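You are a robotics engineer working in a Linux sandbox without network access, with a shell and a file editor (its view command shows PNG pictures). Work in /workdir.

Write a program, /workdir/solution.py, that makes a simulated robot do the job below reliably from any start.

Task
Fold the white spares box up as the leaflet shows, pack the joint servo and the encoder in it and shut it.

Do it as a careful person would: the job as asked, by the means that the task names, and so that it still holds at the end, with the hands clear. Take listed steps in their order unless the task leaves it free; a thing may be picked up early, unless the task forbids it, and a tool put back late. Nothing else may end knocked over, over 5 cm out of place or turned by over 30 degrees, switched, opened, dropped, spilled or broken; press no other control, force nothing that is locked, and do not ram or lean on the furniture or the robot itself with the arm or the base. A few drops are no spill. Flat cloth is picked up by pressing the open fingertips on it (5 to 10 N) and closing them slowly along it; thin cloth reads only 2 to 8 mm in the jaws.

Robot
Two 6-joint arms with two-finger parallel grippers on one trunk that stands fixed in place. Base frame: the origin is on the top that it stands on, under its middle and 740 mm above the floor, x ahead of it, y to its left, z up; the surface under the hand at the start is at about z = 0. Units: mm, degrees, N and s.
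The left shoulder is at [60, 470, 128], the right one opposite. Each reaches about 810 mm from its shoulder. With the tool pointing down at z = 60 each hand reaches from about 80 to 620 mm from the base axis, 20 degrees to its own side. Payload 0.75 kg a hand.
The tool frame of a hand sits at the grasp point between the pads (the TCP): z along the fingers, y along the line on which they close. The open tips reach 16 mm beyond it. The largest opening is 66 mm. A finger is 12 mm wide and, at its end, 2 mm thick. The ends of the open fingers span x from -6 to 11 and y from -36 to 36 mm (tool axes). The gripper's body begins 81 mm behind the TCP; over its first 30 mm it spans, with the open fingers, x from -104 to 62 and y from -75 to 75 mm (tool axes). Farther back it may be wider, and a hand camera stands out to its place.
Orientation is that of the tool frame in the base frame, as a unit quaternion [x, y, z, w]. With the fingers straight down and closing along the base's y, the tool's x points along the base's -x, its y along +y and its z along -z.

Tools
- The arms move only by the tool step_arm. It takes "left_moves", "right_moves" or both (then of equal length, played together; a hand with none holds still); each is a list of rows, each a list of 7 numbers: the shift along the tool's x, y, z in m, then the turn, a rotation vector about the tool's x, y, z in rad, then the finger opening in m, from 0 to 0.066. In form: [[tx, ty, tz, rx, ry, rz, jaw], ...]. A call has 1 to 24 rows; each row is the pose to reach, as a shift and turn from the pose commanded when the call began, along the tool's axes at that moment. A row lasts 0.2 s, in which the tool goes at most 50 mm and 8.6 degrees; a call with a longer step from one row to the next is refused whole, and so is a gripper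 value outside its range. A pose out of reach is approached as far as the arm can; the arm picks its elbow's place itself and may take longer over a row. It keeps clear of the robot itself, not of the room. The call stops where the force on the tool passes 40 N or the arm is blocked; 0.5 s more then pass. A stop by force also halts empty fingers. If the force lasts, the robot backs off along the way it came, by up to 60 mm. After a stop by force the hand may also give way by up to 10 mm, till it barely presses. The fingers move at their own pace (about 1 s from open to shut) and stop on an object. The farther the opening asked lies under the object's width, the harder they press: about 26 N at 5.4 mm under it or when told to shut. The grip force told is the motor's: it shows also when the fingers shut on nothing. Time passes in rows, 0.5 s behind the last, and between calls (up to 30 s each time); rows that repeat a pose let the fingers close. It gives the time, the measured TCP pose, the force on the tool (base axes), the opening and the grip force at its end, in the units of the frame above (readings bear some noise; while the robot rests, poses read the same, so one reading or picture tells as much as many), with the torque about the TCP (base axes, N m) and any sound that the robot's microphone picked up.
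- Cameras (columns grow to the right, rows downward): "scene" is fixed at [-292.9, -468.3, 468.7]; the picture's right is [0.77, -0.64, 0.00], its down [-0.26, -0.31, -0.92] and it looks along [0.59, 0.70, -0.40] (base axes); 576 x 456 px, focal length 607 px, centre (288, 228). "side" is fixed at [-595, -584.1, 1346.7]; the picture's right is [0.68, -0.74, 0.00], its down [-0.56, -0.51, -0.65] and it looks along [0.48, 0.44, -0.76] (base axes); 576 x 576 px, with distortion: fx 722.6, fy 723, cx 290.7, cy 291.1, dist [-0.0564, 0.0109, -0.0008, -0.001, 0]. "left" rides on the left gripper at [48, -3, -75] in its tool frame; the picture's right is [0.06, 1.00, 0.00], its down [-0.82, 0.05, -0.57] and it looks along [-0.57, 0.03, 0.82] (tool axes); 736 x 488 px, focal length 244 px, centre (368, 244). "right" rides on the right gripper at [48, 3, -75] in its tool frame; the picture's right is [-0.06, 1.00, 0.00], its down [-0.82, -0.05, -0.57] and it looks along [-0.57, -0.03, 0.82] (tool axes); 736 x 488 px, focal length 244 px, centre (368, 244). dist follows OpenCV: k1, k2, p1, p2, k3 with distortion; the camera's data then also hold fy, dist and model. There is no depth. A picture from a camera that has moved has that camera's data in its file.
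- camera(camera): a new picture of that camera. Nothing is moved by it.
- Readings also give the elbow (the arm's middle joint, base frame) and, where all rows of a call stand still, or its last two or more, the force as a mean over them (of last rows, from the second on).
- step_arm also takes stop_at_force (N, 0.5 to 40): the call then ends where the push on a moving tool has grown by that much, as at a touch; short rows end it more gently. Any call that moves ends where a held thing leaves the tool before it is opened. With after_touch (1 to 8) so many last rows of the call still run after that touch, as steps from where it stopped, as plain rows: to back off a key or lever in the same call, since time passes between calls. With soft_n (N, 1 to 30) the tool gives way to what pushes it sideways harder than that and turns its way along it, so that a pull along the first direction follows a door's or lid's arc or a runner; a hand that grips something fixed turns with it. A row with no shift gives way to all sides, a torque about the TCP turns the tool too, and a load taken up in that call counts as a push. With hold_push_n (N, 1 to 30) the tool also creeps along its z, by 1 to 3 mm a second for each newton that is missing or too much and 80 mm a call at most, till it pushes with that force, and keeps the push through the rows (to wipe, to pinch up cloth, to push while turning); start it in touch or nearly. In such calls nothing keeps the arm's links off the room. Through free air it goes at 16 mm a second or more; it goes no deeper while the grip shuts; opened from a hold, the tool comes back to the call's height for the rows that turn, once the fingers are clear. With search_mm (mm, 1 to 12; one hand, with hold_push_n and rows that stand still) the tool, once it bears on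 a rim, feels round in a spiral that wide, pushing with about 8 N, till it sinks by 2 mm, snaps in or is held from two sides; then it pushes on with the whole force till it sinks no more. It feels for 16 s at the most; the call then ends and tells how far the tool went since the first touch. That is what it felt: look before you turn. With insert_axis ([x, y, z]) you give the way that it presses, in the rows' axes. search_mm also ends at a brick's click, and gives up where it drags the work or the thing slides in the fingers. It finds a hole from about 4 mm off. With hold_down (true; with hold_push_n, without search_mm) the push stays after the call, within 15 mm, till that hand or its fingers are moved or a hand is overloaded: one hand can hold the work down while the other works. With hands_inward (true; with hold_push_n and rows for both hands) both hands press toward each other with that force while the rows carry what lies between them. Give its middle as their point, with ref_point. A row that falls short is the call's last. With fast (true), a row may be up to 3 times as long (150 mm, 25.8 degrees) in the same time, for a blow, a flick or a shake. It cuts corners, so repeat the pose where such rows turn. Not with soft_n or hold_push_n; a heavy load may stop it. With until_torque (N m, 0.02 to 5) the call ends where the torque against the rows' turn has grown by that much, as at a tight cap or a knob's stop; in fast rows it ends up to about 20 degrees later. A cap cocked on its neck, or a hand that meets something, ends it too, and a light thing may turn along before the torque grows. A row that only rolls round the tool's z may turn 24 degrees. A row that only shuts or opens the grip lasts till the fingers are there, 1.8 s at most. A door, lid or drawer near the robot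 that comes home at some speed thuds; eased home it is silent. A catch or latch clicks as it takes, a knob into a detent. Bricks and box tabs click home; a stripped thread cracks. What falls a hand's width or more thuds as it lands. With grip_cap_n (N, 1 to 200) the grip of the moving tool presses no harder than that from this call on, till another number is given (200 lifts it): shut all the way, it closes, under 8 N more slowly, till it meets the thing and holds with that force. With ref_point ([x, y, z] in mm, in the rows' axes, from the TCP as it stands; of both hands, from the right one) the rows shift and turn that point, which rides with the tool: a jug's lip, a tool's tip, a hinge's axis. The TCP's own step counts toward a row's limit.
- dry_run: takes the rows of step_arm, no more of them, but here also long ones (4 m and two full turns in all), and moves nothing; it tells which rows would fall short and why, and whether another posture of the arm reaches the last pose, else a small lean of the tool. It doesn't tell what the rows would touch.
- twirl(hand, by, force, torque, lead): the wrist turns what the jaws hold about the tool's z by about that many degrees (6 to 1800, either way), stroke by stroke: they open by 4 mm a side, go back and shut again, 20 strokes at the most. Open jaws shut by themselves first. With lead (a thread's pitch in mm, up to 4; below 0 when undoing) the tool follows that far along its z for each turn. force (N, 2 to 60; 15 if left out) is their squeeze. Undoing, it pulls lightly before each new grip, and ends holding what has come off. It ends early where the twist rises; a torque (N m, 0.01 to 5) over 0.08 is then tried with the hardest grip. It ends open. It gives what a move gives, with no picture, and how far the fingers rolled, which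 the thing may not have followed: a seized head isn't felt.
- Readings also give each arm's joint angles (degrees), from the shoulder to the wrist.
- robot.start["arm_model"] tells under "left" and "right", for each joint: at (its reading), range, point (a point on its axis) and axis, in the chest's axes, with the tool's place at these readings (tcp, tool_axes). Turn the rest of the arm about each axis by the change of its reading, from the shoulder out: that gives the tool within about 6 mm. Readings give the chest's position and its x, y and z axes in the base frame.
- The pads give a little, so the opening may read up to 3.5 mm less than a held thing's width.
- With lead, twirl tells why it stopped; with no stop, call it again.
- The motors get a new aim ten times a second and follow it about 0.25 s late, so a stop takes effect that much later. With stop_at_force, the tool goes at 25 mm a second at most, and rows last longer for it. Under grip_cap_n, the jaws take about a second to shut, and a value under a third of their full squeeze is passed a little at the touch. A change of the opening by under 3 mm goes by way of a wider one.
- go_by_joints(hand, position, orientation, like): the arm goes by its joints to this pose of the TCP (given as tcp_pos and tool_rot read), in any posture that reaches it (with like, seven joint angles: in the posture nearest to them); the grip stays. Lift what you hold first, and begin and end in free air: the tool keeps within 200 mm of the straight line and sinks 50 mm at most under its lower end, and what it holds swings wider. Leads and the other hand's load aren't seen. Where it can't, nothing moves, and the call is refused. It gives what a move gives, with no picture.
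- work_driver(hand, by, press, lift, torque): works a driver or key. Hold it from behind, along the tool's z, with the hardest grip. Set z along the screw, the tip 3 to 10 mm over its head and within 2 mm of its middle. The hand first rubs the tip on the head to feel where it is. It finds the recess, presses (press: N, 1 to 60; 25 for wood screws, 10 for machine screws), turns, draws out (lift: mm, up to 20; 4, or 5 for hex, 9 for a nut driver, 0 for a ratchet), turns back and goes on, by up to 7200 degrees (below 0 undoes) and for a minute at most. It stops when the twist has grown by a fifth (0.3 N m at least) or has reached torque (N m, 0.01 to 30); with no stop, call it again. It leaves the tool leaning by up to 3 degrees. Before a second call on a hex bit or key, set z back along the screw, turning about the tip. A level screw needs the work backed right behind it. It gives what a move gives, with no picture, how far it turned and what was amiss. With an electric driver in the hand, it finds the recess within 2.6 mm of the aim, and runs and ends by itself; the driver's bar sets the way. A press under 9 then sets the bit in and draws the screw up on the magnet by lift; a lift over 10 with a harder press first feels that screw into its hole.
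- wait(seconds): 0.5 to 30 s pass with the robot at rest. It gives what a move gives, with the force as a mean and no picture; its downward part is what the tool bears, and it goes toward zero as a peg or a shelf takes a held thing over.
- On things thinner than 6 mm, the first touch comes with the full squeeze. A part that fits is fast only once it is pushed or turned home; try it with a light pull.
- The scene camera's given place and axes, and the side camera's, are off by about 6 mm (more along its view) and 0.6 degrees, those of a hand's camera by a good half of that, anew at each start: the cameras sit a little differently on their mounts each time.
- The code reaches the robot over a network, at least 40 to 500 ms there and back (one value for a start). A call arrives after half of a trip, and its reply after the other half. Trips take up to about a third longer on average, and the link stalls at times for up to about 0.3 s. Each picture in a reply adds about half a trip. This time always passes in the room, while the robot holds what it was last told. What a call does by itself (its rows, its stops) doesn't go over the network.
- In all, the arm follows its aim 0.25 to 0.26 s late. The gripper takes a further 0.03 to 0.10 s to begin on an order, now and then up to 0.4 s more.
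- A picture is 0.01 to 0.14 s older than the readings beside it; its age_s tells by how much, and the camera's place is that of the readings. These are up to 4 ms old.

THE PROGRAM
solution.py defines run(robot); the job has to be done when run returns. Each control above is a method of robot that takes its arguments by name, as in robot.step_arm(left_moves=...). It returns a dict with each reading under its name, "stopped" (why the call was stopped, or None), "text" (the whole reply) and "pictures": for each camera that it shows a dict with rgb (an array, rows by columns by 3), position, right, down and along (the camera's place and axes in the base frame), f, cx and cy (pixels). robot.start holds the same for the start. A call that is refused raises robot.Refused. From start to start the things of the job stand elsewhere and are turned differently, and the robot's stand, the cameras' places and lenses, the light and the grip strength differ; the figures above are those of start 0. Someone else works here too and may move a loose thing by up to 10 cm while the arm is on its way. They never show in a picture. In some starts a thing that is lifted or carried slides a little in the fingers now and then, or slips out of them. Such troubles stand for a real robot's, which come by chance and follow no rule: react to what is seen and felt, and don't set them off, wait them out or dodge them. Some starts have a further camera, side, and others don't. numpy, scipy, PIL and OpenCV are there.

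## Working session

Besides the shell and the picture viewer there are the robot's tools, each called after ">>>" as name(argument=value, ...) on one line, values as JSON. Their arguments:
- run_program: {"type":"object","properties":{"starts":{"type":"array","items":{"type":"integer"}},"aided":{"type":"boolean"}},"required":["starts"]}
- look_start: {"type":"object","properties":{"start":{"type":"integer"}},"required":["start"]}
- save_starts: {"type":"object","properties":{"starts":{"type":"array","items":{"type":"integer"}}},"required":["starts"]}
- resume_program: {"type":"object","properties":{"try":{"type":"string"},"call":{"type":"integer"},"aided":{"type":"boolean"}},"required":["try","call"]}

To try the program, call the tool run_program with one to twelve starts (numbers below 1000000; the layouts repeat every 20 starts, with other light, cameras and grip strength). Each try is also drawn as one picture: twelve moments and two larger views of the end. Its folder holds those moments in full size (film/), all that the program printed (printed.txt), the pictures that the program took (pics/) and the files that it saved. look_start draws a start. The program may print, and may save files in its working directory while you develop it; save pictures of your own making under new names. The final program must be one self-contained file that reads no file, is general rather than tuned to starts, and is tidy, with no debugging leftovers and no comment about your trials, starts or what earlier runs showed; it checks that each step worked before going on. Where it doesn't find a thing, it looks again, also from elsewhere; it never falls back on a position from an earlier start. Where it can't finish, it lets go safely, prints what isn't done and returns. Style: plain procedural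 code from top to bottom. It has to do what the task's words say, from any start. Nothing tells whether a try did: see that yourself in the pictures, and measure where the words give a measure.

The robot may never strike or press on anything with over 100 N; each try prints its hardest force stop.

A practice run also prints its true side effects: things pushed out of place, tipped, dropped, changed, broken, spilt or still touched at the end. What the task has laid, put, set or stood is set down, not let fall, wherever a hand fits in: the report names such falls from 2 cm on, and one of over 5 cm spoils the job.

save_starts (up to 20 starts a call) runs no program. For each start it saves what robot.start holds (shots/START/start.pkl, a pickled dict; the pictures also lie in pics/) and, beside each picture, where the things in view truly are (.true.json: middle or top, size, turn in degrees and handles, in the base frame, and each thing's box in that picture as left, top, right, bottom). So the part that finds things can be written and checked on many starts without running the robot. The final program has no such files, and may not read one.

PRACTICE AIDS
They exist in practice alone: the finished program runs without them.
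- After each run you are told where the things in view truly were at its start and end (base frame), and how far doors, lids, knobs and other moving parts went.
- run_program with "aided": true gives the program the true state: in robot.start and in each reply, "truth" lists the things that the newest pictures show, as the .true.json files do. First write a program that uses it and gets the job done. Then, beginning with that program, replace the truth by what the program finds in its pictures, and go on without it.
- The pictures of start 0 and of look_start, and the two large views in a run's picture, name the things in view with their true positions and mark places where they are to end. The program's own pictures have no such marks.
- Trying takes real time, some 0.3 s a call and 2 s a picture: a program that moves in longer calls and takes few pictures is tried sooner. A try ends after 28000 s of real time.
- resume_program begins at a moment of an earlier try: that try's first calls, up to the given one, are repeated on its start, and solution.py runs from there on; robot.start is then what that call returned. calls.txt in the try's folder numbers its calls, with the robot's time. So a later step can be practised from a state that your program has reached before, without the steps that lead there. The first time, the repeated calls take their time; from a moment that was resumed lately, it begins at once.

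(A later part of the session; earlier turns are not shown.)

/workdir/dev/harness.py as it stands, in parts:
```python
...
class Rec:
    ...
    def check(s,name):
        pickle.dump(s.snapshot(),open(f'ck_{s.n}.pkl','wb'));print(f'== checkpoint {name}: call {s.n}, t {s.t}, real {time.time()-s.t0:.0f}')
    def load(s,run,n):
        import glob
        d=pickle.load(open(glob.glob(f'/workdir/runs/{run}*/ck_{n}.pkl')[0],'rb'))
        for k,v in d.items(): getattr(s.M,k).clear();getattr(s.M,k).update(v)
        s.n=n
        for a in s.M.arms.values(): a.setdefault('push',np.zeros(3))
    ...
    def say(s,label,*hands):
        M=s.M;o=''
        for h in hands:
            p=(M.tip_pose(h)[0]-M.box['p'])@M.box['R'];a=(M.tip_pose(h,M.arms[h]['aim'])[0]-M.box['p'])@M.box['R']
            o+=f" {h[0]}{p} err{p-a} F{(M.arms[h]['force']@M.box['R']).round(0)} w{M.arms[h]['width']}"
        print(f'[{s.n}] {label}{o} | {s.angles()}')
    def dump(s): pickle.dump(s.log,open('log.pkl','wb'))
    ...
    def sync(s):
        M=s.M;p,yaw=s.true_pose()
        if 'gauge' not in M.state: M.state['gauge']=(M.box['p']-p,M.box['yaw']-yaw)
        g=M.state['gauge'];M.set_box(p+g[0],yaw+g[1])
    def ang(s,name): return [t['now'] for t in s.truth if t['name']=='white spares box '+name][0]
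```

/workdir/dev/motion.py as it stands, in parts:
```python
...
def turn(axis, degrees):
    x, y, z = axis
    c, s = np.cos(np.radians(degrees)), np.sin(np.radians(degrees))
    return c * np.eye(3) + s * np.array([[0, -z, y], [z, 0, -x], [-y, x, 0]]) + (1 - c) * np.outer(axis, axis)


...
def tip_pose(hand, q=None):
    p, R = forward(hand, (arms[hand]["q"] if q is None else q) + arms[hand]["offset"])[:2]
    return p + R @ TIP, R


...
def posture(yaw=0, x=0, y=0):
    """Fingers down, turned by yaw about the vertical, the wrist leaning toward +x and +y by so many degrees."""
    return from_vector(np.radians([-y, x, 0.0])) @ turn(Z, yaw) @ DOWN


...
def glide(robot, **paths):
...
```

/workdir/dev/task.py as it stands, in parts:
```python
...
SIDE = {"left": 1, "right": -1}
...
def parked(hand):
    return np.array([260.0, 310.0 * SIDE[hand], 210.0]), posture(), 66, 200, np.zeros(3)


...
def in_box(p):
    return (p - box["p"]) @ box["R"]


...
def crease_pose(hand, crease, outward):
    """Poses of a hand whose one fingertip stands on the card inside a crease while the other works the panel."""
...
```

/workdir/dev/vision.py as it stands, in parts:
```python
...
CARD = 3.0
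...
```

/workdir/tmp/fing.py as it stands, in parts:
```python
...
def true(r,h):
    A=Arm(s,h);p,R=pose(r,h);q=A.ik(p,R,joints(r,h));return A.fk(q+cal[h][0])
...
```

```bash
cd /workdir; cat dev/motion.py dev/task.py dev/harness.py
```

```text
import numpy as np
from scipy.spatial.transform import Rotation as Rot

HANDS = ("left", "right")
X, Y, Z = np.eye(3)
DOWN = np.diag([-1.0, 1.0, -1.0])
TIP = np.array([3.0, 0.0, 16.0])
USED = [0, 1, 3, 4, 5, 6]
STIFFNESS = np.array([150.0, 190.0, 290.0, 70.0, 50.0, 10.0])

arms = {}
box = {}
state = {}


def turn(axis, degrees):
    x, y, z = axis
    c, s = np.cos(np.radians(degrees)), np.sin(np.radians(degrees))
    return c * np.eye(3) + s * np.array([[0, -z, y], [z, 0, -x], [-y, x, 0]]) + (1 - c) * np.outer(axis, axis)


def from_vector(v):
    n = np.linalg.norm(v)
    return np.eye(3) if n < 1e-12 else turn(v / n, np.degrees(n))


def to_vector(R):
    return Rot.from_matrix(R).as_rotvec()


def forward(hand, q):
    arm = arms[hand]
    R, t, axes, points = np.eye(3), np.zeros(3), [], []
    for axis, point, angle in zip(arm["axes"], arm["points"], q - arm["at"]):
        axes.append(R @ axis)
        points.append(R @ point + t)
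        Q = turn(axis, angle)
        t, R = t + R @ (point - Q @ point), R @ Q
    return R @ arm["tcp"] + t, R @ arm["tool"], np.array(axes), np.array(points)


def inverse(hand, p, R, q):
    q = np.array(q, float)
    for _ in range(40):
        here, Q, axes, points = forward(hand, q)
        miss = np.r_[p - here, 200 * to_vector(R @ Q.T)]
        if np.linalg.norm(miss) < 0.01:
            break
        J = np.c_[np.cross(axes, here - points), 200 * axes].T
        step = np.degrees(np.linalg.solve(J.T @ J + 9 * np.eye(6), J.T @ miss))
        q += step * min(1.0, 20 / abs(step).max())
    return q


def note(reply):
    for hand in HANDS:
        arm = arms[hand]
        p, R = np.array(reply[hand + "_tcp_pos"]), Rot.from_quat(reply[hand + "_tool_rot"]).as_matrix()
        arm["read"] = p, R
        arm["q"] = inverse(hand, p, R, np.array(reply[hand + "_joint angles"])[USED])
        arm["width"] = reply[hand + "_grip_width"]
        arm["force"] = np.array(reply[hand + "_wrist_force"])
    return reply


def set_up_arms(start):
    chest, chest_axes = np.array(start["chest position"]), np.array(start["chest axes"])
    for hand in HANDS:
        m = start["arm_model"][hand]
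        axes = np.array(m["axis"])[USED] @ chest_axes
        arms[hand] = dict(
            at=np.array(m["at"])[USED], limits=np.array(m["range"])[USED],
            axes=axes / np.linalg.norm(axes, axis=1)[:, None],
            points=np.array(m["point"])[USED] @ chest_axes + chest,
            tcp=np.array(m["tcp"]) @ chest_axes + chest,
            tool=Rot.from_matrix((np.array(m["tool_axes"]) @ chest_axes).T).as_matrix(),
            offset=np.zeros(6), mount=np.zeros(6), jaw=66.0, push=np.zeros(3))
    note(start)
    for arm in arms.values():
        arm["sent"] = arm["read"]


def tip_pose(hand, q=None):
    p, R = forward(hand, (arms[hand]["q"] if q is None else q) + arms[hand]["offset"])[:2]
    return p + R @ TIP, R


def anchor(robot, hand):
    arm = arms[hand]
    p, R = arm["read"]
    r = note(robot.go_by_joints(hand=hand, position=list(p), orientation=list(Rot.from_matrix(R).as_quat())))
    arm["sent"] = p, R
    arm["aim"] = inverse(hand, p, R, arm["q"])
    return r


def posture(yaw=0, x=0, y=0):
    """Fingers down, turned by yaw about the vertical, the wrist leaning toward +x and +y by so many degrees."""
    return from_vector(np.radians([-y, x, 0.0])) @ turn(Z, yaw) @ DOWN


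def at(x, y, z, R, jaw=0, speed=100, offset=0, push=(0, 0, 0)):
    """A waypoint in the box's frame, for the point between the fingertips that lies offset along the closing line."""
    tip = np.array([x, y, z], float) - offset * R[:, 1]
    return box["p"] + box["R"] @ tip, box["R"] @ R, jaw, speed, box["R"] @ push


class Trouble(Exception):
    pass


def solve(hand, tip, R, near):
    """The joint readings that put the fingertips there, or None if the arm can't."""
    arm = arms[hand]
    q = inverse(hand, tip - R @ TIP, R, near + arm["offset"]) - arm["offset"]
    within = (q > arm["limits"][:, 0] + 1).all() and (q < arm["limits"][:, 1] - 1).all()
    return q if within and np.linalg.norm(tip_pose(hand, q)[0] - tip) < 0.5 else None


def command(hand, q, trend, push):
    """The pose to ask for so that soft joints with friction get to q and the fingertips push with that force."""
    p, R, axes, points = forward(hand, q)
    wrist = p - 200 * R[:, 2]
    weights = [(1, 0.8, (points[1] + points[2]) / 2), (2, 0.7, (points[2] + wrist) / 2), (5, 0.9, p - R @ [10, 0, 110])]
    load = sum((np.arange(6) <= joint) * mass * (np.cross(place - points, -9.81e-3 * Z) * axes).sum(1)
               for joint, mass, place in weights)
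    sag = load * [0, 0.187, 0.1, 0.6, 0.4, 0]
    stiction = np.array([0.17, 0.43 + 0.11 * abs(load[1]), 0.52, 0.14, 0.21, 0.15])
    torque = (np.cross(p + R @ TIP - points, push) * axes).sum(1) / 1000
    return forward(hand, q - sag + stiction * trend * (1 - 0.025 * np.linalg.norm(push)) + np.degrees(torque / STIFFNESS))[:2]


def glide(robot, **paths):
    options = {k: paths.pop(k) for k in list(paths) if k not in HANDS}
    legs = max(len(path) for path in paths.values())
    poses = {hand: [] for hand in paths}
    last = {hand: tip_pose(hand, arms[hand]["aim"]) + (arms[hand]["jaw"], arms[hand]["push"]) for hand in paths}
    for leg in range(legs):
        goals = {hand: path[min(leg, len(path) - 1)] for hand, path in paths.items()}
        count = 1
        for hand, (p, R, jaw, speed, push) in goals.items():
            count = max(count, np.linalg.norm(p - last[hand][0]) / (0.2 * speed),
                        np.degrees(np.linalg.norm(to_vector(R @ last[hand][1].T))) / 7,
                        np.linalg.norm(push - last[hand][3]) / 5)
        count = int(np.ceil(count - 0.01))
        for hand, (p, R, jaw, _, push) in goals.items():
            p0, R0, _, push0 = last[hand]
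            swing = to_vector(R @ R0.T)
            for s in np.arange(1, count + 1) / count:
                poses[hand].append((p0 + s * (p - p0), from_vector(s * swing) @ R0, jaw, push0 + s * (push - push0)))
            last[hand] = p, R, jaw, push
    commands, ends = {hand: [] for hand in paths}, {}
    for hand in paths:
        q, trend = arms[hand]["aim"], np.zeros(6)
        for tip, R, jaw, push in poses[hand]:
            before, q = q, solve(hand, tip, R, q)
            if q is None:
                raise Trouble(f"the {hand} hand can't reach {tip.round()}")
            trend = np.clip(trend + (q - before) / 0.15, -1, 1)
            commands[hand].append(command(hand, q, trend, push) + (jaw,))
        commands[hand] += [commands[hand][-1], command(hand, q, 0, push) + (jaw,)]
        ends[hand] = dict(aim=q, jaw=jaw, push=push)
    total = len(next(iter(commands.values())))
    for part in np.array_split(np.arange(total), -(-total // 24)):
        rows = {}
        for hand in paths:
            p0, R0 = arms[hand]["sent"]
            rows[hand + "_moves"] = [[*map(float, (p - p0) @ R0 / 1000), *map(float, to_vector(R0.T @ R)), float(jaw) / 1000]
                                     for p, R, jaw in (commands[hand][k] for k in part)]
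            arms[hand]["sent"] = commands[hand][part[-1]][:2]
        reply = note(robot.step_arm(**rows, **options))
        if reply["stopped"]:
            for hand in paths:
                arms[hand].update(sent=arms[hand]["read"], aim=arms[hand]["q"], push=np.zeros(3))
            raise Trouble("stopped: " + str(reply["stopped"]))
    for hand in paths:
        arms[hand].update(ends[hand])
    return reply
from vision import *

SIDE = {"left": 1, "right": -1}
WORK_PLACE, WORK_YAW = np.array([205.0, 45.0, 0.0]), 0.0


def parked(hand):
    return np.array([260.0, 310.0 * SIDE[hand], 210.0]), posture(), 66, 200, np.zeros(3)


def look_pose(hand, target, R, distance=170):
    tip = target - distance * R[:, 2]
    tip[0] = np.clip(tip[0], 170, 310)
    return tip, R, 66, 200, np.zeros(3)


def survey(robot, hand, shots):
    views = []
    for along, yaw, lean_x, lean_y in shots:
        s = SIDE[hand]
        target = box["p"] + box["R"] @ [0, along, 0]
        glide(robot, **{hand: [look_pose(hand, target, posture(s * yaw, lean_x, s * lean_y))]})
        view = photograph(robot, hand)
        if match_blank(view, box["p"], box["yaw"]):
            views.append(view)
    return views


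def calibrate_on_blank(robot):
    score, place, yaw = find_blank([make_view(name, p) for name, p in robot.start["pictures"].items()])
    set_box(place, yaw)
    views = []
    glide(robot, left=[parked("left")], right=[parked("right")])
    for hand, places in (("left", (120, 60, 0, -40, 40)), ("right", (-60, -90, -40, -100, -20))):
        shots = zip(places, (-75, -35, 0, 40, 80), (0, 20, -20, 10, -10), (25, 5, 15, 30, 10))
        views += survey(robot, hand, shots)
        glide(robot, **{hand: [parked(hand)]})
    state["groups"] = [views]
    print("calibrated", len(views), calibrate(state["groups"]), box["p"], box["yaw"])


def in_box(p):
    return (p - box["p"]) @ box["R"]


def drag(robot, place, yaw):
    spots = {"left": (0, 170), "right": (0, -110)}
    R = {hand: posture(0, 0, 25 * SIDE[hand]) for hand in HANDS}

    def both(z, speed, shift=None):
        return {hand: [at(*(np.array(spots[hand]) + (shift[hand] if shift else 0)), z, R[hand], 0, speed)] for hand in HANDS}

    glide(robot, **both(60, 200))
    glide(robot, **both(12, 80))
    glide(robot, **both(CARD - 6, 30))
    robot.say('pressed', *HANDS)
    set_box([*place[:2], box["p"][2]], yaw)
    glide(robot, **both(CARD - 6, 60))
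    robot.say('dragged', *HANDS)
    lag = {hand: spots[hand] - in_box(tip_pose(hand)[0])[:2] for hand in HANDS}
    glide(robot, **both(CARD - 6, 30, lag))
    robot.say('dragged', *HANDS)
    spots = {hand: in_box(tip_pose(hand)[0])[:2] for hand in HANDS}
    glide(robot, **both(CARD - 6, 30))
    glide(robot, **both(60, 80))


def crease_pose(hand, crease, outward):
    """Poses of a hand whose one fingertip stands on the card inside a crease while the other works the panel."""
    u = np.array([*outward, 0.0])
    flip = SIDE[hand] * u[0] + u[1]
    upright = np.c_[np.cross(flip * u, -Z), flip * u, -Z]

    def pose(inside, lean, span, jaw, press=0, z=CARD - 1, speed=60):
        return at(*(crease - inside * u[:2]), z, turn(np.cross(u, Z), lean) @ upright, jaw, speed, -flip * span / 2, (0, 0, -press))
    return pose


def bend(robot, hand, crease, outward, width, rest, lean, gap=None, cap=7):
    pose = crease_pose(hand, np.array(crease), outward)
    reach, rise = width * np.cos(np.radians(rest)), width * np.sin(np.radians(rest))
    inside = min(61.5 - reach, width - 4)

    def span(a):
        s = min(rise + inside * np.sin(np.radians(a)), 0.85 * width)
        return np.sqrt(width ** 2 - s ** 2) + inside * np.cos(np.radians(a))

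    upright = -3 if rest == 0 else 0
    glide(robot, **{hand: [pose(inside, upright, 66, 66, z=10), pose(inside, upright, 66, 66, speed=30), pose(inside, upright, 66, 66, 3)]})
    if rest == 0:
        glide(robot, grip_cap_n=200, **{hand: [pose(inside, upright, span(0), span(0) - 8, 3)] * 2})
        robot.say('pinch', hand)
    w = span(0)
    legs = [pose(inside, upright, w, w - 14, 15)] * 2
    jaw = w - 14
    for a in np.linspace(0, lean, 8)[1:]:
        w = span(a)
        jaw = jaw if jaw < w - 10 else w - 14
        legs.append(pose(inside, a, w, jaw, 15))
    glide(robot, grip_cap_n=10 if rest == 0 else cap, **{hand: legs})
    robot.say(f'turned {inside:.0f} {w:.0f}', hand)
    if gap:
        glide(robot, grip_cap_n=15, **{hand: [pose(inside, lean, j, j, 15) for j in np.linspace(jaw, gap, int((jaw - gap) / 4) + 1)[1:]]})
        robot.say('shut', hand)
        w = gap
    glide(robot, **{hand: [pose(inside, lean, j, j, 15) for j in np.linspace(w, 66, int((66 - w) / 9) + 2)[1:]]
                    + [pose(inside, lean, 66, 66, z=8), pose(inside, 0, 66, 66, z=10)]})
    robot.say('rest', hand)
import pickle,time,numpy as np,os,copy
np.set_printoptions(precision=1,suppress=True,linewidth=200)
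SHORT={'right side':'RS','left side':'LS','right front ear':'RFE','left front ear':'LFE','right back ear':'RBE','left back ear':'LBE','front wall':'FW','wall top':'WT','inner wall':'IW','back wall':'BW','lid':'LID','lid flap':'FL','right lid wing':'RW','left lid wing':'LW'}
class Rec:
    def __init__(s,robot,M,n0=0):
        s.robot=robot;s.start=robot.start;s.Refused=robot.Refused;s.n=n0;s.M=M;s.t0=time.time();s.truth=robot.start.get('truth',[]);s.t=robot.start.get('t',0);s.log=[]
    def __getattr__(s,name):
        f=getattr(s.robot,name)
        def call(*a,**k):
            r=f(*a,**k);s.n+=1;s.t=r.get('t',s.t)
            if r.get('truth'): s.truth=r['truth']
            for key in r:
                if 'sound' in key or 'heard' in key or 'micro' in key: print('   call',s.n,key,r[key])
            if name=='camera':
                os.makedirs('cams',exist_ok=True)
                pickle.dump(dict(name=k.get('camera'),pic=r['pictures'][k.get('camera')],truth=r.get('truth'),state=s.snapshot()),open(f'cams/{s.n:04d}.pkl','wb'))
            s.log.append((s.n,name,k,{a:b for a,b in r.items() if a not in('pictures','text')}))
            return r
        return call
    def snapshot(s): return {k:getattr(s.M,k) for k in('arms','box','state')}
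    def check(s,name):
        pickle.dump(s.snapshot(),open(f'ck_{s.n}.pkl','wb'));print(f'== checkpoint {name}: call {s.n}, t {s.t}, real {time.time()-s.t0:.0f}')
    def load(s,run,n):
        import glob
        d=pickle.load(open(glob.glob(f'/workdir/runs/{run}*/ck_{n}.pkl')[0],'rb'))
        for k,v in d.items(): getattr(s.M,k).clear();getattr(s.M,k).update(v)
        s.n=n
        for a in s.M.arms.values(): a.setdefault('push',np.zeros(3))
    def angles(s):
        o=[]
        for t in s.truth:
            n=t['name'].replace('white spares box ','')
            if n in SHORT and abs(t['now'])>=1: o.append(f"{SHORT[n]}={t['now']:.0f}")
            if n=='white spares box': o.insert(0,f"box{[int(v) for v in t['centre']]},{t['yaw']:.0f},t{t['tilt']}")
        return ' '.join(o)
    def say(s,label,*hands):
        M=s.M;o=''
        for h in hands:
            p=(M.tip_pose(h)[0]-M.box['p'])@M.box['R'];a=(M.tip_pose(h,M.arms[h]['aim'])[0]-M.box['p'])@M.box['R']
            o+=f" {h[0]}{p} err{p-a} F{(M.arms[h]['force']@M.box['R']).round(0)} w{M.arms[h]['width']}"
        print(f'[{s.n}] {label}{o} | {s.angles()}')
    def dump(s): pickle.dump(s.log,open('log.pkl','wb'))
    def true_pose(s):
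        T={t['name'].replace('white spares box ',''):t for t in s.truth}
        b=T['white spares box'];ys=[]
        for n,off in(('right side',-90),('left side',90),('front wall',180),('back wall',0)):
            if n in T: ys.append((np.degrees(np.arctan2(T[n]['axis'][1],T[n]['axis'][0]))-off+180)%360-180)
        yaw=np.mean(ys+[b['yaw']]);R=s.M.turn(s.M.Z,yaw)
        ps=[np.array(b['centre'])+R@[0,1.5,0]]
        for n,c in(('right side',(76.5,-1.5)),('left side',(-76.5,-1.5)),('front wall',(0,-83.1)),('back wall',(0,80.1))):
            if n in T: ps.append(np.array(T[n]['pivot'])-R@[*c,0])
        return np.mean(ps,0)*[1,1,0],yaw
    def sync(s):
        M=s.M;p,yaw=s.true_pose()
        if 'gauge' not in M.state: M.state['gauge']=(M.box['p']-p,M.box['yaw']-yaw)
        g=M.state['gauge'];M.set_box(p+g[0],yaw+g[1])
    def ang(s,name): return [t['now'] for t in s.truth if t['name']=='white spares box '+name][0]
```

```bash
cd /workdir; cat dev/vision.py; cat tmp/off.py tmp/mont.py
```

```text
import cv2
import numpy as np
from scipy.ndimage import map_coordinates
from scipy.optimize import least_squares
from motion import *

CARD = 3.0


def mirrored(half):
    return half + [(-x, y) for x, y in half[::-1]]


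def paired(name, parent, point, axis, outline):
    flip = np.array([-1, 1])
    return {"right " + name: (parent.replace("*", "right"), point, axis, outline),
            "left " + name: (parent.replace("*", "left"), point * flip, axis * -flip, (outline * flip)[::-1])}


# Each panel: its parent, a point on its crease, the crease's direction and its outline as it lies flat.
PANELS = {
    "floor": (None, None, None, mirrored([(76.5, -83.1), (76.5, 80.1)])),
    **paired("side", "floor", (76.5, 0), (0, -1), [(76.5, -79.7), (125.4, -79.7), (125.4, 76.7), (76.5, 76.7)]),
    **paired("front ear", "* side", (0, -79.7), (-1, 0), [(79.8, -79.7), (79.8, -139.6), (113.3, -139.6), (123.5, -119.6), (123.5, -79.7)]),
    **paired("back ear", "* side", (0, 76.7), (1, 0), [(79.7, 76.7), (123.3, 76.7), (123.3, 113), (113.7, 133), (79.7, 133)]),
    "front wall": ("floor", (0, -83.1), (-1, 0), mirrored([(78, -132.1), (78, -83.1)])),
    "wall top": ("front wall", (0, -132.1), (-1, 0), mirrored([(74, -139.1), (74, -132.1)])),
    "inner wall": ("wall top", (0, -139.1), (-1, 0), mirrored([(24, -185.9), (25.5, -188.9), (58, -188.9), (59.5, -185.9), (70.8, -185.9), (73.6, -139.1)])),
    "back wall": ("floor", (0, 80.1), (1, 0), mirrored([(76.4, 80.1), (76.4, 128.8)])),
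    "lid": ("back wall", (0, 128.8), (1, 0), mirrored([(72, 128.8), (72, 281.7)])),
    **paired("lid wing", "lid", (72, 0), (0, -1), [(72, 135.1), (81.2, 137.5), (91.6, 145.6), (101.5, 158.9), (112.5, 179.5), (112.5, 258.8), (72, 274.3)]),
    "lid flap": ("lid", (0, 281.7), (1, 0), mirrored([(66.9, 281.7), (55.1, 321.5)])),
}
SLOT = np.array([(23.6, -78.8), (23.6, -74.3), (60.4, -74.3), (60.4, -78.8)])


def panel_frames(angles):
    frames = {"floor": (np.eye(3), np.zeros(3))}
    for name, (parent, point, axis, _) in list(PANELS.items())[1:]:
        R, t = frames[parent]
        pivot, Q = np.array([*point, CARD / 2]), turn(np.array([*axis, 0.0]), angles.get(name, 0))
        frames[name] = R @ Q, t + R @ (pivot - Q @ pivot)
    return frames


def inside(polygon, points):
    a, b = polygon[:, None], np.roll(polygon, -1, 0)[:, None]
    x, y = points[:, 0], points[:, 1]
    crossing = (a[..., 1] > y) != (b[..., 1] > y)
    return (crossing & (x < a[..., 0] + (y - a[..., 1]) * (b[..., 0] - a[..., 0]) / (b[..., 1] - a[..., 1] + 1e-12))).sum(0) % 2 == 1


def cut_edges(spacing=4.0):
    """Points along the cut edges of the flat blank, with their outward normals and their panels."""
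    outlines = [(name, np.array(panel[3], float)) for name, panel in PANELS.items()]
    found = []
    for name, outline in outlines + [("floor", SLOT), ("floor", (SLOT * [-1, 1])[::-1])]:
        for a, b in zip(outline, np.roll(outline, -1, 0)):
            length = np.linalg.norm(b - a)
            normal = np.array([b[1] - a[1], a[0] - b[0]]) / length
            count = int((length - 2) // spacing)
            for s in (np.arange(count) + 0.5) / max(count, 1):
                p = a + (b - a) * s
                if not any(inside(o, (p + normal * 0.7)[None])[0] for n, o in outlines if n != name):
                    found.append((name, [*p, CARD], [*normal, 0]))
    return [np.array(column) for column in zip(*found)]


EDGE_PANEL, EDGE_POINT, EDGE_NORMAL = cut_edges()


def make_view(name, picture):
    axes = Rot.from_matrix(np.array([picture["right"], picture["down"], picture["along"]]).T).as_matrix()
    view = dict(name=name, rgb=np.asarray(picture["rgb"]), p=np.array(picture["position"], float), R=axes,
                f=np.array([picture["f"], picture.get("fy", picture["f"])]),
                centre=np.array([picture["cx"], picture["cy"]]) - 0.5, k1=picture.get("dist", [0])[0])
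    if name in HANDS:
        view["q"] = arms[name]["q"].copy()
    return view


def camera_pose(view, offset=None, mount=None):
    if view["name"] not in HANDS:
        return view["p"], view["R"]
    arm = arms[view["name"]]
    offset, mount = (arm["offset"], arm["mount"]) if offset is None else (offset, mount)
    if "on tool" not in view:
        p, R = forward(view["name"], view["q"])[:2]
        view["on tool"] = (view["p"] - p) @ R, R.T @ view["R"]
    p, R = forward(view["name"], view["q"] + offset)[:2]
    return p + R @ (view["on tool"][0] + mount[:3]), R @ from_vector(np.radians(mount[3:])) @ view["on tool"][1]


def project(view, pose, points):
    local = (points - pose[0]) @ pose[1]
    plane = local[..., :2] / np.maximum(local[..., 2:], 1e-3)
    plane = plane * (1 + view["k1"] * np.minimum((plane ** 2).sum(-1, keepdims=True), 1))
    pixels = view["centre"] + view["f"] * plane
    height, width = view["rgb"].shape[:2]
    seen = (local[..., 2] > 15) & (pixels > 2).all(-1) & (pixels < [width - 3, height - 3]).all(-1)
    return pixels, seen


def table_grid(cell, low=(-200, -500), high=(700, 700)):
    xs, ys = np.meshgrid(np.arange(low[0], high[0], cell), np.arange(low[1], high[1], cell), indexing="ij")
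    return np.stack([xs, ys, np.zeros(xs.shape)], -1).astype(float)


def card_evidence(view):
    """Per pixel +1 for the colour of card, -1 for that of the table and 0 for anything else."""
    rgb = cv2.GaussianBlur(view["rgb"].astype(np.float32), (0, 0), 1.0) + 4
    tint, light = np.log(rgb[..., 1] / rgb[..., 0]), rgb[..., 1]
    pixels, seen = project(view, camera_pose(view), table_grid(8, (50, -250), (450, 400)))
    u, v = pixels[seen].round().astype(int).T
    if len(u) < 100:
        return np.zeros(light.shape, np.float32)
    lit = light[v, u] > 0.5 * np.percentile(light[v, u], 90)
    low, high = np.percentile(tint[v, u][lit], [8, 85])
    if high - low < 0.08:
        return np.zeros(light.shape, np.float32)
    table_light = np.median(light[v, u][lit & (tint[v, u] > (low + high) / 2)])
    card = (tint < (low + high) / 2) & (tint > low - 0.5 * (high - low)) & (light > 0.8 * table_light)
    table = (tint > (low + high) / 2) & (light > 0.55 * table_light)
    return card.astype(np.float32) - table


def find_blank(views, near=None):
    """Slides and turns the blank's outline over the table till it fits the pictures best: score, place, yaw."""
    cell, reach = 5, 68
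    grid = table_grid(cell)
    votes = np.zeros(grid.shape[:2], np.float32)
    for view in views:
        pixels, seen = project(view, camera_pose(view), grid)
        pixels = np.where(seen[..., None], pixels, -9).astype(np.float32)
        votes += cv2.remap(card_evidence(view), pixels[..., 0], pixels[..., 1], cv2.INTER_LINEAR)
    votes = np.pad(np.clip(votes, -1, 1), reach)
    yaws, too_far = range(-180, 180, 3), 0
    if near:
        yaws = near[1] + np.arange(-9, 9.1, 1.5)
        too_far = np.linalg.norm(grid - near[0], axis=-1) > 45
    best = -np.inf, None, None
    for yaw in yaws:
        shape = np.zeros((2 * reach + 1,) * 2, np.uint8)
        for panel in PANELS.values():
            corners = np.array(panel[3]) @ turn(Z, yaw)[:2, :2].T / cell + reach
            cv2.fillPoly(shape, [np.round(corners[:, ::-1] * 16).astype(np.int32)], 1, shift=4)
        shape = cv2.morphologyEx(shape, cv2.MORPH_CLOSE, np.ones((3, 3)))
        rim = cv2.dilate(shape, np.ones((9, 9))) - shape
        pattern = np.float32(shape - 0.7 * cv2.erode(shape, np.ones((9, 9))) - 1.0 * rim)
        score = cv2.matchTemplate(votes, pattern, cv2.TM_CCORR) / abs(pattern).sum() - too_far
        i, j = np.unravel_index(score.argmax(), score.shape)
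        if score[i, j] > best[0]:
            best = score[i, j], grid[i, j], float(yaw)
    return best


def robot_mask(view):
    """Marks the black parts of the robot, which hide the work."""
    if "mask" not in view:
        light = cv2.GaussianBlur(view["rgb"].astype(np.float32), (0, 0), 1.0)[..., 1]
        dark = (light < 0.42 * np.percentile(light, 92)).astype(np.uint8)
        view["mask"] = cv2.dilate(cv2.morphologyEx(dark, cv2.MORPH_OPEN, np.ones((11, 11))), np.ones((9, 9)))
    return view["mask"]


def seek_edges(view, pose, points, normals, reach):
    """Looks across each cut edge for the step from card to something darker."""
    if "red" not in view:
        view["red"] = np.log(cv2.GaussianBlur(view["rgb"][..., 0].astype(np.float32), (0, 0), 0.7) + 20)
    pixels, seen = project(view, pose, points)
    along = project(view, pose, points + np.cross(normals, Z))[0] - pixels
    across = along[:, ::-1] * [1, -1] / (np.linalg.norm(along, axis=1)[:, None] + 1e-9)
    across *= np.sign((across * (project(view, pose, points + normals)[0] - pixels)).sum(1))[:, None]
    steps = np.arange(-reach - 1, reach + 1.01, 0.5)
    line = (pixels[:, None] + across[:, None] * steps[:, None]).T[::-1]
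    profile = map_coordinates(view["red"], line, order=1, mode="nearest").T
    hidden = map_coordinates(robot_mask(view), line, order=0, cval=1).T[:, 1:-1]
    drop = (profile[:, :-2] - profile[:, 2:]) * (hidden == 0)
    i, j = np.arange(len(drop)), np.clip(drop.argmax(1), 1, drop.shape[1] - 2)
    before, peak, after = drop[i, j - 1], drop[i, j], drop[i, j + 1]
    shift = steps[j + 1] + np.clip(0.25 * (before - after) / np.minimum(before - 2 * peak + after, -1e-6), -0.5, 0.5)
    good = seen & (peak > 0.035)
    return points[good], (pixels + across * shift[:, None])[good], across[good]


def edge_misses(view, pose, matches):
    points, pixels, across = matches
    return ((project(view, pose, points)[0] - pixels) * across).sum(1)


def seen_from_box(pose, place, yaw):
    R = turn(Z, yaw)
    return (pose[0] - place) @ R, R.T @ pose[1]


def match_blank(view, place, yaw):
    """Draws the blank's outline onto its edges in one picture; tells whether they agree."""
    _, place, yaw = find_blank([view], (place, yaw))
    p, R = seen_from_box(camera_pose(view), place, yaw)

    def moved(x):
        swing = from_vector(x[3:] / 200)
        return swing @ (p - pivot) + pivot + x[:3], swing @ R

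    pivot, x = p * [1, 1, 0], np.zeros(6)
    for reach in (14, 9, 6, 4, 3, 2):
        matches = seek_edges(view, moved(x), EDGE_POINT, EDGE_NORMAL, reach)
        if len(matches[0]) < 50:
            return False
        x = least_squares(lambda x: np.r_[edge_misses(view, moved(x), matches), 0.05 * x], x,
                          loss="cauchy", f_scale=max(0.5, reach / 5)).x
    misses = abs(edge_misses(view, moved(x), matches))
    view["matches"] = [part[misses < 1] for part in matches]
    p, R = moved(x)
    heading = camera_pose(view)[1] @ R.T
    view["blank yaw"] = np.degrees(np.arctan2(heading[1, 0], heading[0, 0]))
    view["blank place"] = (camera_pose(view)[0] - heading @ p) * [1, 1, 0]
    return (misses < 1).sum() >= 60 and np.median(misses) < 0.35


def calibrate(groups):
    """Finds the joints' offsets, the cameras' mounts and the blank's pose in each group of pictures."""
    spread = np.r_[np.tile([0.4, 0.4, 0.4, 2, 2, 2, 5, 5, 5, 0.4, 0.4, 0.4], 2), 1.0]

    def misses(x):
        found = [0.7 * x[:25] / spread]
        for group, (px, py, yaw) in zip(groups, x[25:].reshape(-1, 3)):
            for view in group:
                own = x[12 * HANDS.index(view["name"]):][:12]
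                pose = seen_from_box(camera_pose(view, own[:6], own[6:]), np.array([px, py, x[24]]), yaw)
                found.append(edge_misses(view, pose, view["matches"]) * 0.5)
        return np.concatenate(found)

    first = [arms[hand][key] for hand in HANDS for key in ("offset", "mount")] + [[0]]
    first += [[*group[-1]["blank place"][:2], group[-1]["blank yaw"]] for group in groups]
    fit = least_squares(misses, np.concatenate(first), loss="soft_l1", f_scale=1.0, x_scale="jac")
    for k, hand in enumerate(HANDS):
        arms[hand].update(offset=fit.x[12 * k:12 * k + 6], mount=fit.x[12 * k + 6:12 * k + 12])
    set_box(np.array([*fit.x[-3:-1], fit.x[24]]), fit.x[-1])
    return 2 * np.sqrt(np.mean(fit.fun[25:] ** 2))


def set_box(place, yaw):
    box.update(p=np.array(place, float), yaw=yaw, R=turn(Z, yaw))


def photograph(robot, name):
    return make_view(name, robot.camera(camera=name)["pictures"][name])
import sys,pickle,glob;sys.path.insert(0,'/workdir/dev')
import task as M
from task import *
np.set_printoptions(precision=1,suppress=True,linewidth=200)
def load(run,n):
    d=pickle.load(open(glob.glob(f'/workdir/runs/{run}*/ck_{n}.pkl')[0],'rb'))
    for k,v in d.items(): getattr(M,k).clear();getattr(M,k).update(v)
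import sys,cv2,numpy as np
def mont(files,cols,out,scale=1.0,labels=None):
    ims=[cv2.imread(f) if isinstance(f,str) else f for f in files]
    ims=[cv2.resize(i,None,fx=scale,fy=scale,interpolation=cv2.INTER_AREA if scale<1 else cv2.INTER_CUBIC) for i in ims]
    h=max(i.shape[0] for i in ims);w=max(i.shape[1] for i in ims)
    rows=(len(ims)+cols-1)//cols
    M=np.zeros((rows*h,cols*w,3),np.uint8)
    for k,i in enumerate(ims):
        r,c=divmod(k,cols)
        M[r*h:r*h+i.shape[0],c*w:c*w+i.shape[1]]=i
        t=labels[k] if labels else (files[k].split('/')[-1] if isinstance(files[k],str) else str(k))
        cv2.putText(M,str(t),(c*w+3,r*h+14),0,0.5,(0,0,255),1)
    cv2.imwrite(out,M)
if __name__=='__main__':
    mont(sys.argv[4:],int(sys.argv[2]),sys.argv[1],float(sys.argv[3]))
```

View /workdir/start0/pics/000_side.png

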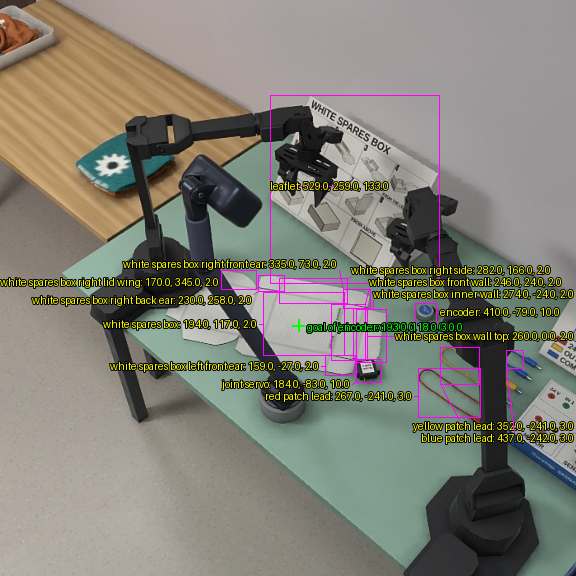

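```bash
cd /workdir; ls tmp runs runs/020* runs/020*/film | head -100; python3 -c "
import json
d=json.load(open('shots/11/pics/'+[f for f in __import__('os').listdir('shots/11/pics') if f.endswith('scene.true.json')][0]))
for t in (d if isinstance(d,list) else d.get('things',d)): print(t)
"
```

```text
runs:
002_start0
003_start13
004_start13
005_start9
006_start11
007_start11
008_start11
008_start14
008_start8
009_start11
010_start11
011_start11
012_start11
013_start11
014_start11
015_start11
016_start11
017_start11
018_start11
019_start11
020_start11
021_start11

runs/020_start11:
calls.txt
ck_57.pkl
ck_70.pkl
film
film.png
log.pkl
pics
printed.txt
solution.py

runs/020_start11/film:
00_84s.png
01_91s.png
02_98s.png
03_104s.png
04_111s.png
05_120s.png
06_127s.png
07_134s.png
08_143s.png
09_152s.png
10_165s.png
11_167s.png

tmp:
cal.py
cal2.py
fing.py
kin.py
m1.png
m2.png
mont.py
mos.png
mos.py
mos2.py
off.py
poses.pkl
poses2.pkl
segs.pkl
t1.py
t2.py
t3.py
t4.py
t5.py
truths.py
{'name': 'white spares box', 'centre': [225.0, 24.0, 2.0], 'size': [153.0, 163.0, 3.0], 'yaw': 18.0, 'tilt': 0, 'foot_top_z': [0.0, 3.0], 'box': [197, 259, 350, 337]}
{'name': 'joint servo', 'centre': [158.0, -214.0, 10.0], 'size': [54.0, 50.0, 20.0], 'yaw': -31.0, 'tilt': 0, 'foot_top_z': [0.0, 20.0], 'box': [327, 374, 375, 414]}
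{'name': 'white spares box inside', 'top': [225.0, 25.0, 3.0], 'size': [126.0, 126.0], 'yaw': 18.0}
{'name': 'encoder', 'centre': [461.0, -129.0, 10.0], 'size': [42.0, 48.0, 20.0], 'yaw': -26.0, 'tilt': 0, 'foot_top_z': [0.0, 20.0], 'box': [451, 270, 481, 295]}
{'name': 'white spares box right side', 'centre': [322.0, 55.0, 2.0], 'moves': 'turns', 'axis': [0.3, -0.95, 0.0], 'pivot': [298.0, 47.0, 2.0], 'now': -0.0, 'shut_open': [90.0, 0.0], 'box': [265, 248, 365, 287]}
{'name': 'white spares box right front ear', 'centre': [354.0, -48.0, 2.0], 'handles': [[357.0, -71.0, 2.0]], 'moves': 'turns', 'axis': [-0.95, -0.3, 0.0], 'pivot': [346.0, -20.0, 2.0], 'now': -0.0, 'shut_open': [90.0, 0.0], 'box': [350, 274, 397, 299]}
{'name': 'white spares box right back ear', 'centre': [289.0, 155.0, 2.0], 'handles': [[279.0, 174.0, 2.0]], 'moves': 'turns', 'axis': [0.95, 0.3, 0.0], 'pivot': [298.0, 129.0, 2.0], 'now': 0.0, 'shut_open': [90.0, 0.0], 'box': [239, 242, 281, 259]}
{'name': 'white spares box front wall', 'centre': [258.0, -77.0, 2.0], 'moves': 'turns', 'axis': [-0.95, -0.3, 0.0], 'pivot': [250.0, -54.0, 2.0], 'now': -0.0, 'shut_open': [90.0, 0.0], 'box': [291, 287, 382, 350]}
{'name': 'white spares box wall top', 'centre': [266.0, -104.0, 2.0], 'moves': 'turns', 'axis': [-0.95, -0.3, 0.0], 'pivot': [265.0, -101.0, 2.0], 'now': -0.0, 'shut_open': [90.0, 0.0], 'box': [325, 298, 383, 350]}
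{'name': 'white spares box back wall', 'centre': [193.0, 125.0, 2.0], 'moves': 'turns', 'axis': [0.95, 0.3, 0.0], 'pivot': [200.0, 102.0, 2.0], 'now': -0.0, 'shut_open': [90.0, 0.0], 'box': [172, 251, 262, 299]}
{'name': 'white spares box inner wall', 'centre': [275.0, -130.0, 2.0], 'handles': [[280.0, -145.0, 2.0]], 'moves': 'turns', 'axis': [-0.95, -0.3, 0.0], 'pivot': [267.0, -107.0, 2.0], 'now': 0.0, 'shut_open': [90.0, 0.0], 'box': [329, 299, 413, 362]}
{'name': 'leaflet', 'centre': [607.0, 26.0, 133.0], 'size': [420.0, 193.0, 265.0], 'yaw': -90.0, 'tilt': 0, 'foot_top_z': [0.0, 265.0], 'box': [330, 63, 539, 286]}
{'name': 'red patch lead', 'centre': [317.0, -291.0, 3.0], 'corners': [[303.0, -227.0, 2.0], [297.0, -368.0, 6.0], [337.0, -368.0, 6.0], [333.0, -226.0, 2.0]], 'top_z': 6.0, 'box': [445, 345, 499, 390]}
{'name': 'white spares box left side', 'centre': [129.0, -7.0, 2.0], 'moves': 'turns', 'axis': [-0.3, 0.95, 0.0], 'pivot': [152.0, 1.0, 2.0], 'now': -0.0, 'shut_open': [90.0, 0.0], 'box': [175, 299, 289, 354]}
{'name': 'white spares box right lid wing', 'centre': [248.0, 252.0, 2.0], 'handles': [[258.0, 267.0, 2.0]], 'moves': 'turns', 'axis': [0.3, -0.95, 0.0], 'pivot': [231.0, 243.0, 2.0], 'now': 0.0, 'shut_open': [90.0, 0.0], 'box': [174, 226, 237, 251]}
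{'name': 'white spares box left front ear', 'centre': [162.0, -109.0, 2.0], 'handles': [[178.0, -128.0, 2.0]], 'moves': 'turns', 'axis': [-0.95, -0.3, 0.0], 'pivot': [152.0, -82.0, 2.0], 'now': -0.0, 'shut_open': [90.0, 0.0], 'box': [268, 336, 327, 366]}
```

```bash
cd /workdir; cat runs/020_start11/solution.py; cat runs/020_start11/printed.txt | cut -c1-200; cat runs/021_start11/printed.txt | cut -c1-200
```

```text
import sys; sys.path.insert(0,'/workdir/dev')
import task as M
from task import *
from harness import Rec
def run(robot):
    robot=Rec(robot,M); robot.load('007',44); robot.sync()
    for name,c,u,w,gap in (('right side',(76.5,0),(1,0),48.9,10),('left side',(-76.5,20),(-1,0),48.9,10)):
        glide(robot,left=[at(c[0]+20*u[0],c[1],90,posture(-90),66,200)])
        bend(robot,'left',c,u,w,0,52); robot.sync()
        bend(robot,'left',c,u,w,robot.ang(name),48); robot.sync()
        bend(robot,'left',c,u,w,robot.ang(name),45,gap); robot.sync()
        glide(robot,left=[at(*c,100,posture(-90),66)])
        robot.check(name)
    robot.dump()
[47] pinch l[96.4 -0.6  2. ] err[ 1.8 -0.6  1.6] F[ 2. -2.  4.] w53.7 | box[210, 43, 2],5,t0
[48] turned 13 56 l[84.9  0.  21.3] err[ 3.8  0.  -2.6] F[ 4. -4. 15.] w43.3 | box[209, 43, 2],5,t0
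[49] rest l[97.2  0.   9.9] err[ 0.3  0.  -0.1] F[ 0. -0. -1.] w66.2 | box[207, 43, 2],5,t0
[51] turned 13 56 l[80.8 -0.9 20.4] err[-1.9 -0.9 -2.5] F[-1.  1. 17.] w44.0 | box[209, 43, 2],5,t0
[52] rest l[96.1  0.7  9.9] err[-0.8  0.7 -0.1] F[-2.  3. -2.] w65.8 | box[209, 43, 2],5,t0
[54] turned 13 57 l[81.  -0.3 18.5] err[-3.  -0.3 -3.6] F[-2.  2. 15.] w41.2 | box[210, 42, 2],5,t0
[55] shut l[70.6 -0.6  8.1] err[ 3.1 -0.6  2.6] F[ 2.  6. 17.] w10.6 | box[211, 41, 2],5,t0
[56] rest l[96.7 -0.4  9.4] err[-0.2 -0.4 -0.6] F[-3.  4. -2.] w65.3 | box[210, 42, 2],5,t0
== checkpoint right side: call 57, t 126.9, real 86
[60] pinch l[-96.3  20.6   0.9] err[-1.7  0.6  0.5] F[-1.  1.  1.] w53.8 | box[213, 42, 2],5,t0
[61] turned 13 56 l[-86.9  19.1  22. ] err[-5.9 -0.9 -1.9] F[-8.  8. 16.] w45.5 | box[216, 42, 2],5,t0 LS=54
[62] rest l[-95.7  18.9  11. ] err[ 1.2 -1.1  1. ] F[ 0. -0. -0.] w66.1 | box[219, 42, 2],5,t0 LS=24
[64] turned 17 48 l[-76.8  18.8  20.9] err[-1.1 -1.2  1. ] F[-4.  6. 17.] w45.5 | box[219, 42, 2],5,t0 LS=88
[65] rest l[-91.8  20.   10.7] err[ 0.9 -0.   0.7] F[-1.  1. -1.] w66.0 | box[220, 41, 2],5,t0 LS=43
[67] turned 26 44 l[-63.   19.5  14.4] err[ 3.3 -0.5 -3.2] F[-4. 10. 14.] w31.1 | box[219, 40, 2],5,t0 LS=117
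[68] shut l[-58.7  18.7   9.4] err[-4.5 -1.3  3.9] F[-5.  8. 24.] w12.9 | box[219, 40, 2],5,t0 LS=142 LBE=-12 LFE=-12
[69] rest l[-83.6  19.2  10.8] err[ 0.1 -0.8  0.8] F[ 1. -3.  0.] w66.0 | box[221, 40, 2],5,t0 LS=75
== checkpoint left side: call 70, t 166.8, real 170
(-3, 19, 7) z 2.0 lean -2.4 w 54.0 0.1 -> 51.7 angle 14.1 F [ 6.  -5.5 21.5]
(-3, 19, 5) z 1.9 lean -2.5 w 54.6 0.0 -> 32.6 angle 0.2 F [-4.   0.8 20.1]
(-3, 19, 3.5) z 1.8 lean -2.6 w 54.6 1.2 -> 32.8 angle 0.1 F [-3.5  0.  20.6]
(-3, 19, 10) z 1.9 lean -2.6 w 54.5 0.7 -> 52.4 angle 13.7 F [ 3.6 -1.5 23.3]
(-3, 13, 7) z 1.8 lean -2.7 w 54.4 0.1 -> 51.0 angle 13.5 F [ 4.6 -3.9 14.3]
(-3, 13, 5) z 1.9 lean -2.4 w 55.3 1.7 -> 37.6 angle 0.1 F [ 0.7 -3.5 13.6]
(-1.5, 19, 7) z 2.2 lean -1.6 w 57.6 6.1 -> 42.0 angle 0.1 F [-5.2 -1.1 22.2]
(0, 19, 7) z 2.8 lean 0.0 w 57.1 4.8 -> 40.5 angle 0.1 F [-2.4 -1.2 19.4]
(-4.5, 19, 7) z 2.5 lean -3.6 w 54.4 0.2 -> 18.4 angle 0.1 F [-2.4  0.9 21.6]
(-6, 19, 7) z 3.2 lean -5.0 w 54.1 0.1 -> 11.4 angle -0.0 F [ 3.4 -4.1 16.5]
(-3, 9, 4) z 1.9 lean -2.6 w 55.5 1.2 -> 33.8 angle 0.0 F [-0.1 -1.8  4. ]
(-3, 19, 7) z 1.7 lean -2.6 w 54.9 0.6 -> 51.4 angle 13.5 F [ 5.9 -5.5 22.4]
```

```bash
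cd /workdir; python3 - <<'EOF'
s=open('dev/task.py').read()
i=s.index('def crease_pose')
s=s[:i]+'''def crease_pose(hand, crease, outward):
    """Poses of a hand whose one fingertip stands on the card inside a crease while the other works the panel."""
    u = np.array([*outward, 0.0])
    flip = SIDE[hand] * u[0] + u[1]
    upright = np.c_[np.cross(flip * u, -Z), flip * u, -Z]

    def pose(inside, lean, span, jaw, press=0, z=CARD - 1, speed=60, pull=0):
        R = turn(np.cross(u, Z), lean) @ upright
        return at(*(crease - inside * u[:2]), z, R, jaw, speed, -flip * span / 2, -press * Z - pull * u)
    return pose


def tip_height(hand, outward, way):
    """The height of the outer (way 1) or the inner (way -1) fingertip."""
    p, R = tip_pose(hand)
    across = R[:, 1] * np.sign(R[:, 1] @ box["R"] @ [*outward, 0])
    return in_box(p + way * across * arms[hand]["width"] / 2)[2]


def pinch_up(robot, hand, crease, outward, width, lean):
    """Lifts a flat panel by its edge: one fingertip holds the card down while the other squeezes and rises."""
    pose = crease_pose(hand, np.array(crease), outward)
    inside = min(61.5 - width, width - 4)
    w = width + inside
    glide(robot, grip_cap_n=200, **{hand: [pose(inside, -7, 66, 66, z=16, speed=150), pose(inside, -7, 66, 66, z=7, speed=30), pose(inside, -7, 66, 66, 8, z=7)]})
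    table = tip_height(hand, outward, 1)
    glide(robot, **{hand: [pose(inside, 1, 66, 66, 8)]})
    card = tip_height(hand, outward, -1)
    level = np.clip(np.degrees((table - card) / 66), -5.5, -0.5)
    print("   table, card, level", round(table, 1), round(card, 1), round(level, 1))
    glide(robot, **{hand: [pose(inside, level, 66, 66, 3, z=card)] + [pose(inside, level, w, w - 7, 3, z=card)] * 2 + [pose(inside, level, w, w - 7, 19, z=card)]})
    robot.say('pinch', hand)
    glide(robot, grip_cap_n=8, **{hand: [pose(inside, level, w, 0, 19, z=card, pull=3)] * 2 + [pose(inside, 12, w, 0, 19, z=card, pull=3)]})
    robot.say('lifted', hand)
    held = arms[hand]["width"] > w - 13
    if held:
        glide(robot, **{hand: [pose(inside, a, span(width, inside, 0, a), 0, 17) for a in np.linspace(12, lean, 6)[1:]]})
        robot.say('turned', hand)
    let_go(robot, hand, pose, inside, lean if held else 12, arms[hand]["width"])
    return held


def span(width, inside, rise, lean):
    s = min(rise + inside * np.sin(np.radians(lean)), 0.85 * width)
    return np.sqrt(width ** 2 - s ** 2) + inside * np.cos(np.radians(lean))


def let_go(robot, hand, pose, inside, lean, w):
    glide(robot, **{hand: [pose(inside, lean, j, j, 15) for j in np.linspace(w, 66, int((66 - w) / 9) + 2)[1:]]
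                    + [pose(inside, lean, 66, 66, z=8), pose(inside, 0, 66, 66, z=10)]})
    robot.say('rest', hand)


def bend(robot, hand, crease, outward, width, rest, lean, gap=None, hold=0):
    pose = crease_pose(hand, np.array(crease), outward)
    reach, rise = width * np.cos(np.radians(rest)), width * np.sin(np.radians(rest))
    inside = min(61.5 - reach, width - 4)
    glide(robot, **{hand: [pose(inside, 0, 66, 66, z=10), pose(inside, 0, 66, 66, speed=30), pose(inside, 0, 66, 66, 3)]})
    w = span(width, inside, rise, 0)
    legs = [pose(inside, 0, w, w - 14, 15)] * 2
    jaw = w - 14
    for a in np.linspace(0, lean, 8)[1:]:
        w = span(width, inside, rise, a)
        jaw = jaw if jaw < w - 10 else w - 14
        legs.append(pose(inside, a, w, jaw, 15))
    glide(robot, grip_cap_n=7, **{hand: legs})
    robot.say(f'turned {inside:.0f} {w:.0f}', hand)
    if gap:
        glide(robot, grip_cap_n=15, **{hand: [pose(inside, lean, j, j, 15) for j in np.linspace(jaw, gap, int((jaw - gap) / 4) + 1)[1:]]})
        robot.say('shut', hand)
        w = gap
    if hold:
        robot.wait(seconds=hold)
    let_go(robot, hand, pose, inside, lean, w)
'''
open('dev/task.py','w').write(s)
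EOF
cat > solution.py <<'EOF'
import sys; sys.path.insert(0,'/workdir/dev')
import task as M
from task import *
from harness import Rec
def run(robot):
    robot=Rec(robot,M); robot.load('007',44); robot.sync()
    for name,c,u,w,gap,hold in (('right side',(76.5,0),(1,0),48.9,10,4),('left side',(-76.5,0),(-1,0),48.9,10,15)):
        glide(robot,left=[at(c[0]+20*u[0],c[1],90,posture(-90),66,200)])
        for k in range(3):
            ok=pinch_up(robot,'left',c,u,w,52); robot.sync()
            if ok: break
        bend(robot,'left',c,u,w,robot.ang(name),48); robot.sync()
        bend(robot,'left',c,u,w,robot.ang(name),45,gap,hold); robot.sync()
        glide(robot,left=[at(*c,100,posture(-90),66)])
    robot.check('sides')
    glide(robot,left=[parked('left')],right=[at(0,-155,100,posture(0),66,200)])
    for k in range(3):
        ok=pinch_up(robot,'right',(0,-132.1),(0,-1),53.8,45); robot.sync()
        if ok: break
    glide(robot,right=[at(0,-155,100,posture(0),66,200)])
    robot.check('inner')
    robot.dump()
EOF
```

```text
(no output)
```

>>> resume_program(try="007", call=44, aided=true)

```text
refused: try: one of 010_start11, 011_start11, 012_start11, 013_start11, 014_start11, 015_start11, 016_start11, 017_start11, 018_start11, 019_start11, 020_start11, 021_start11
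```

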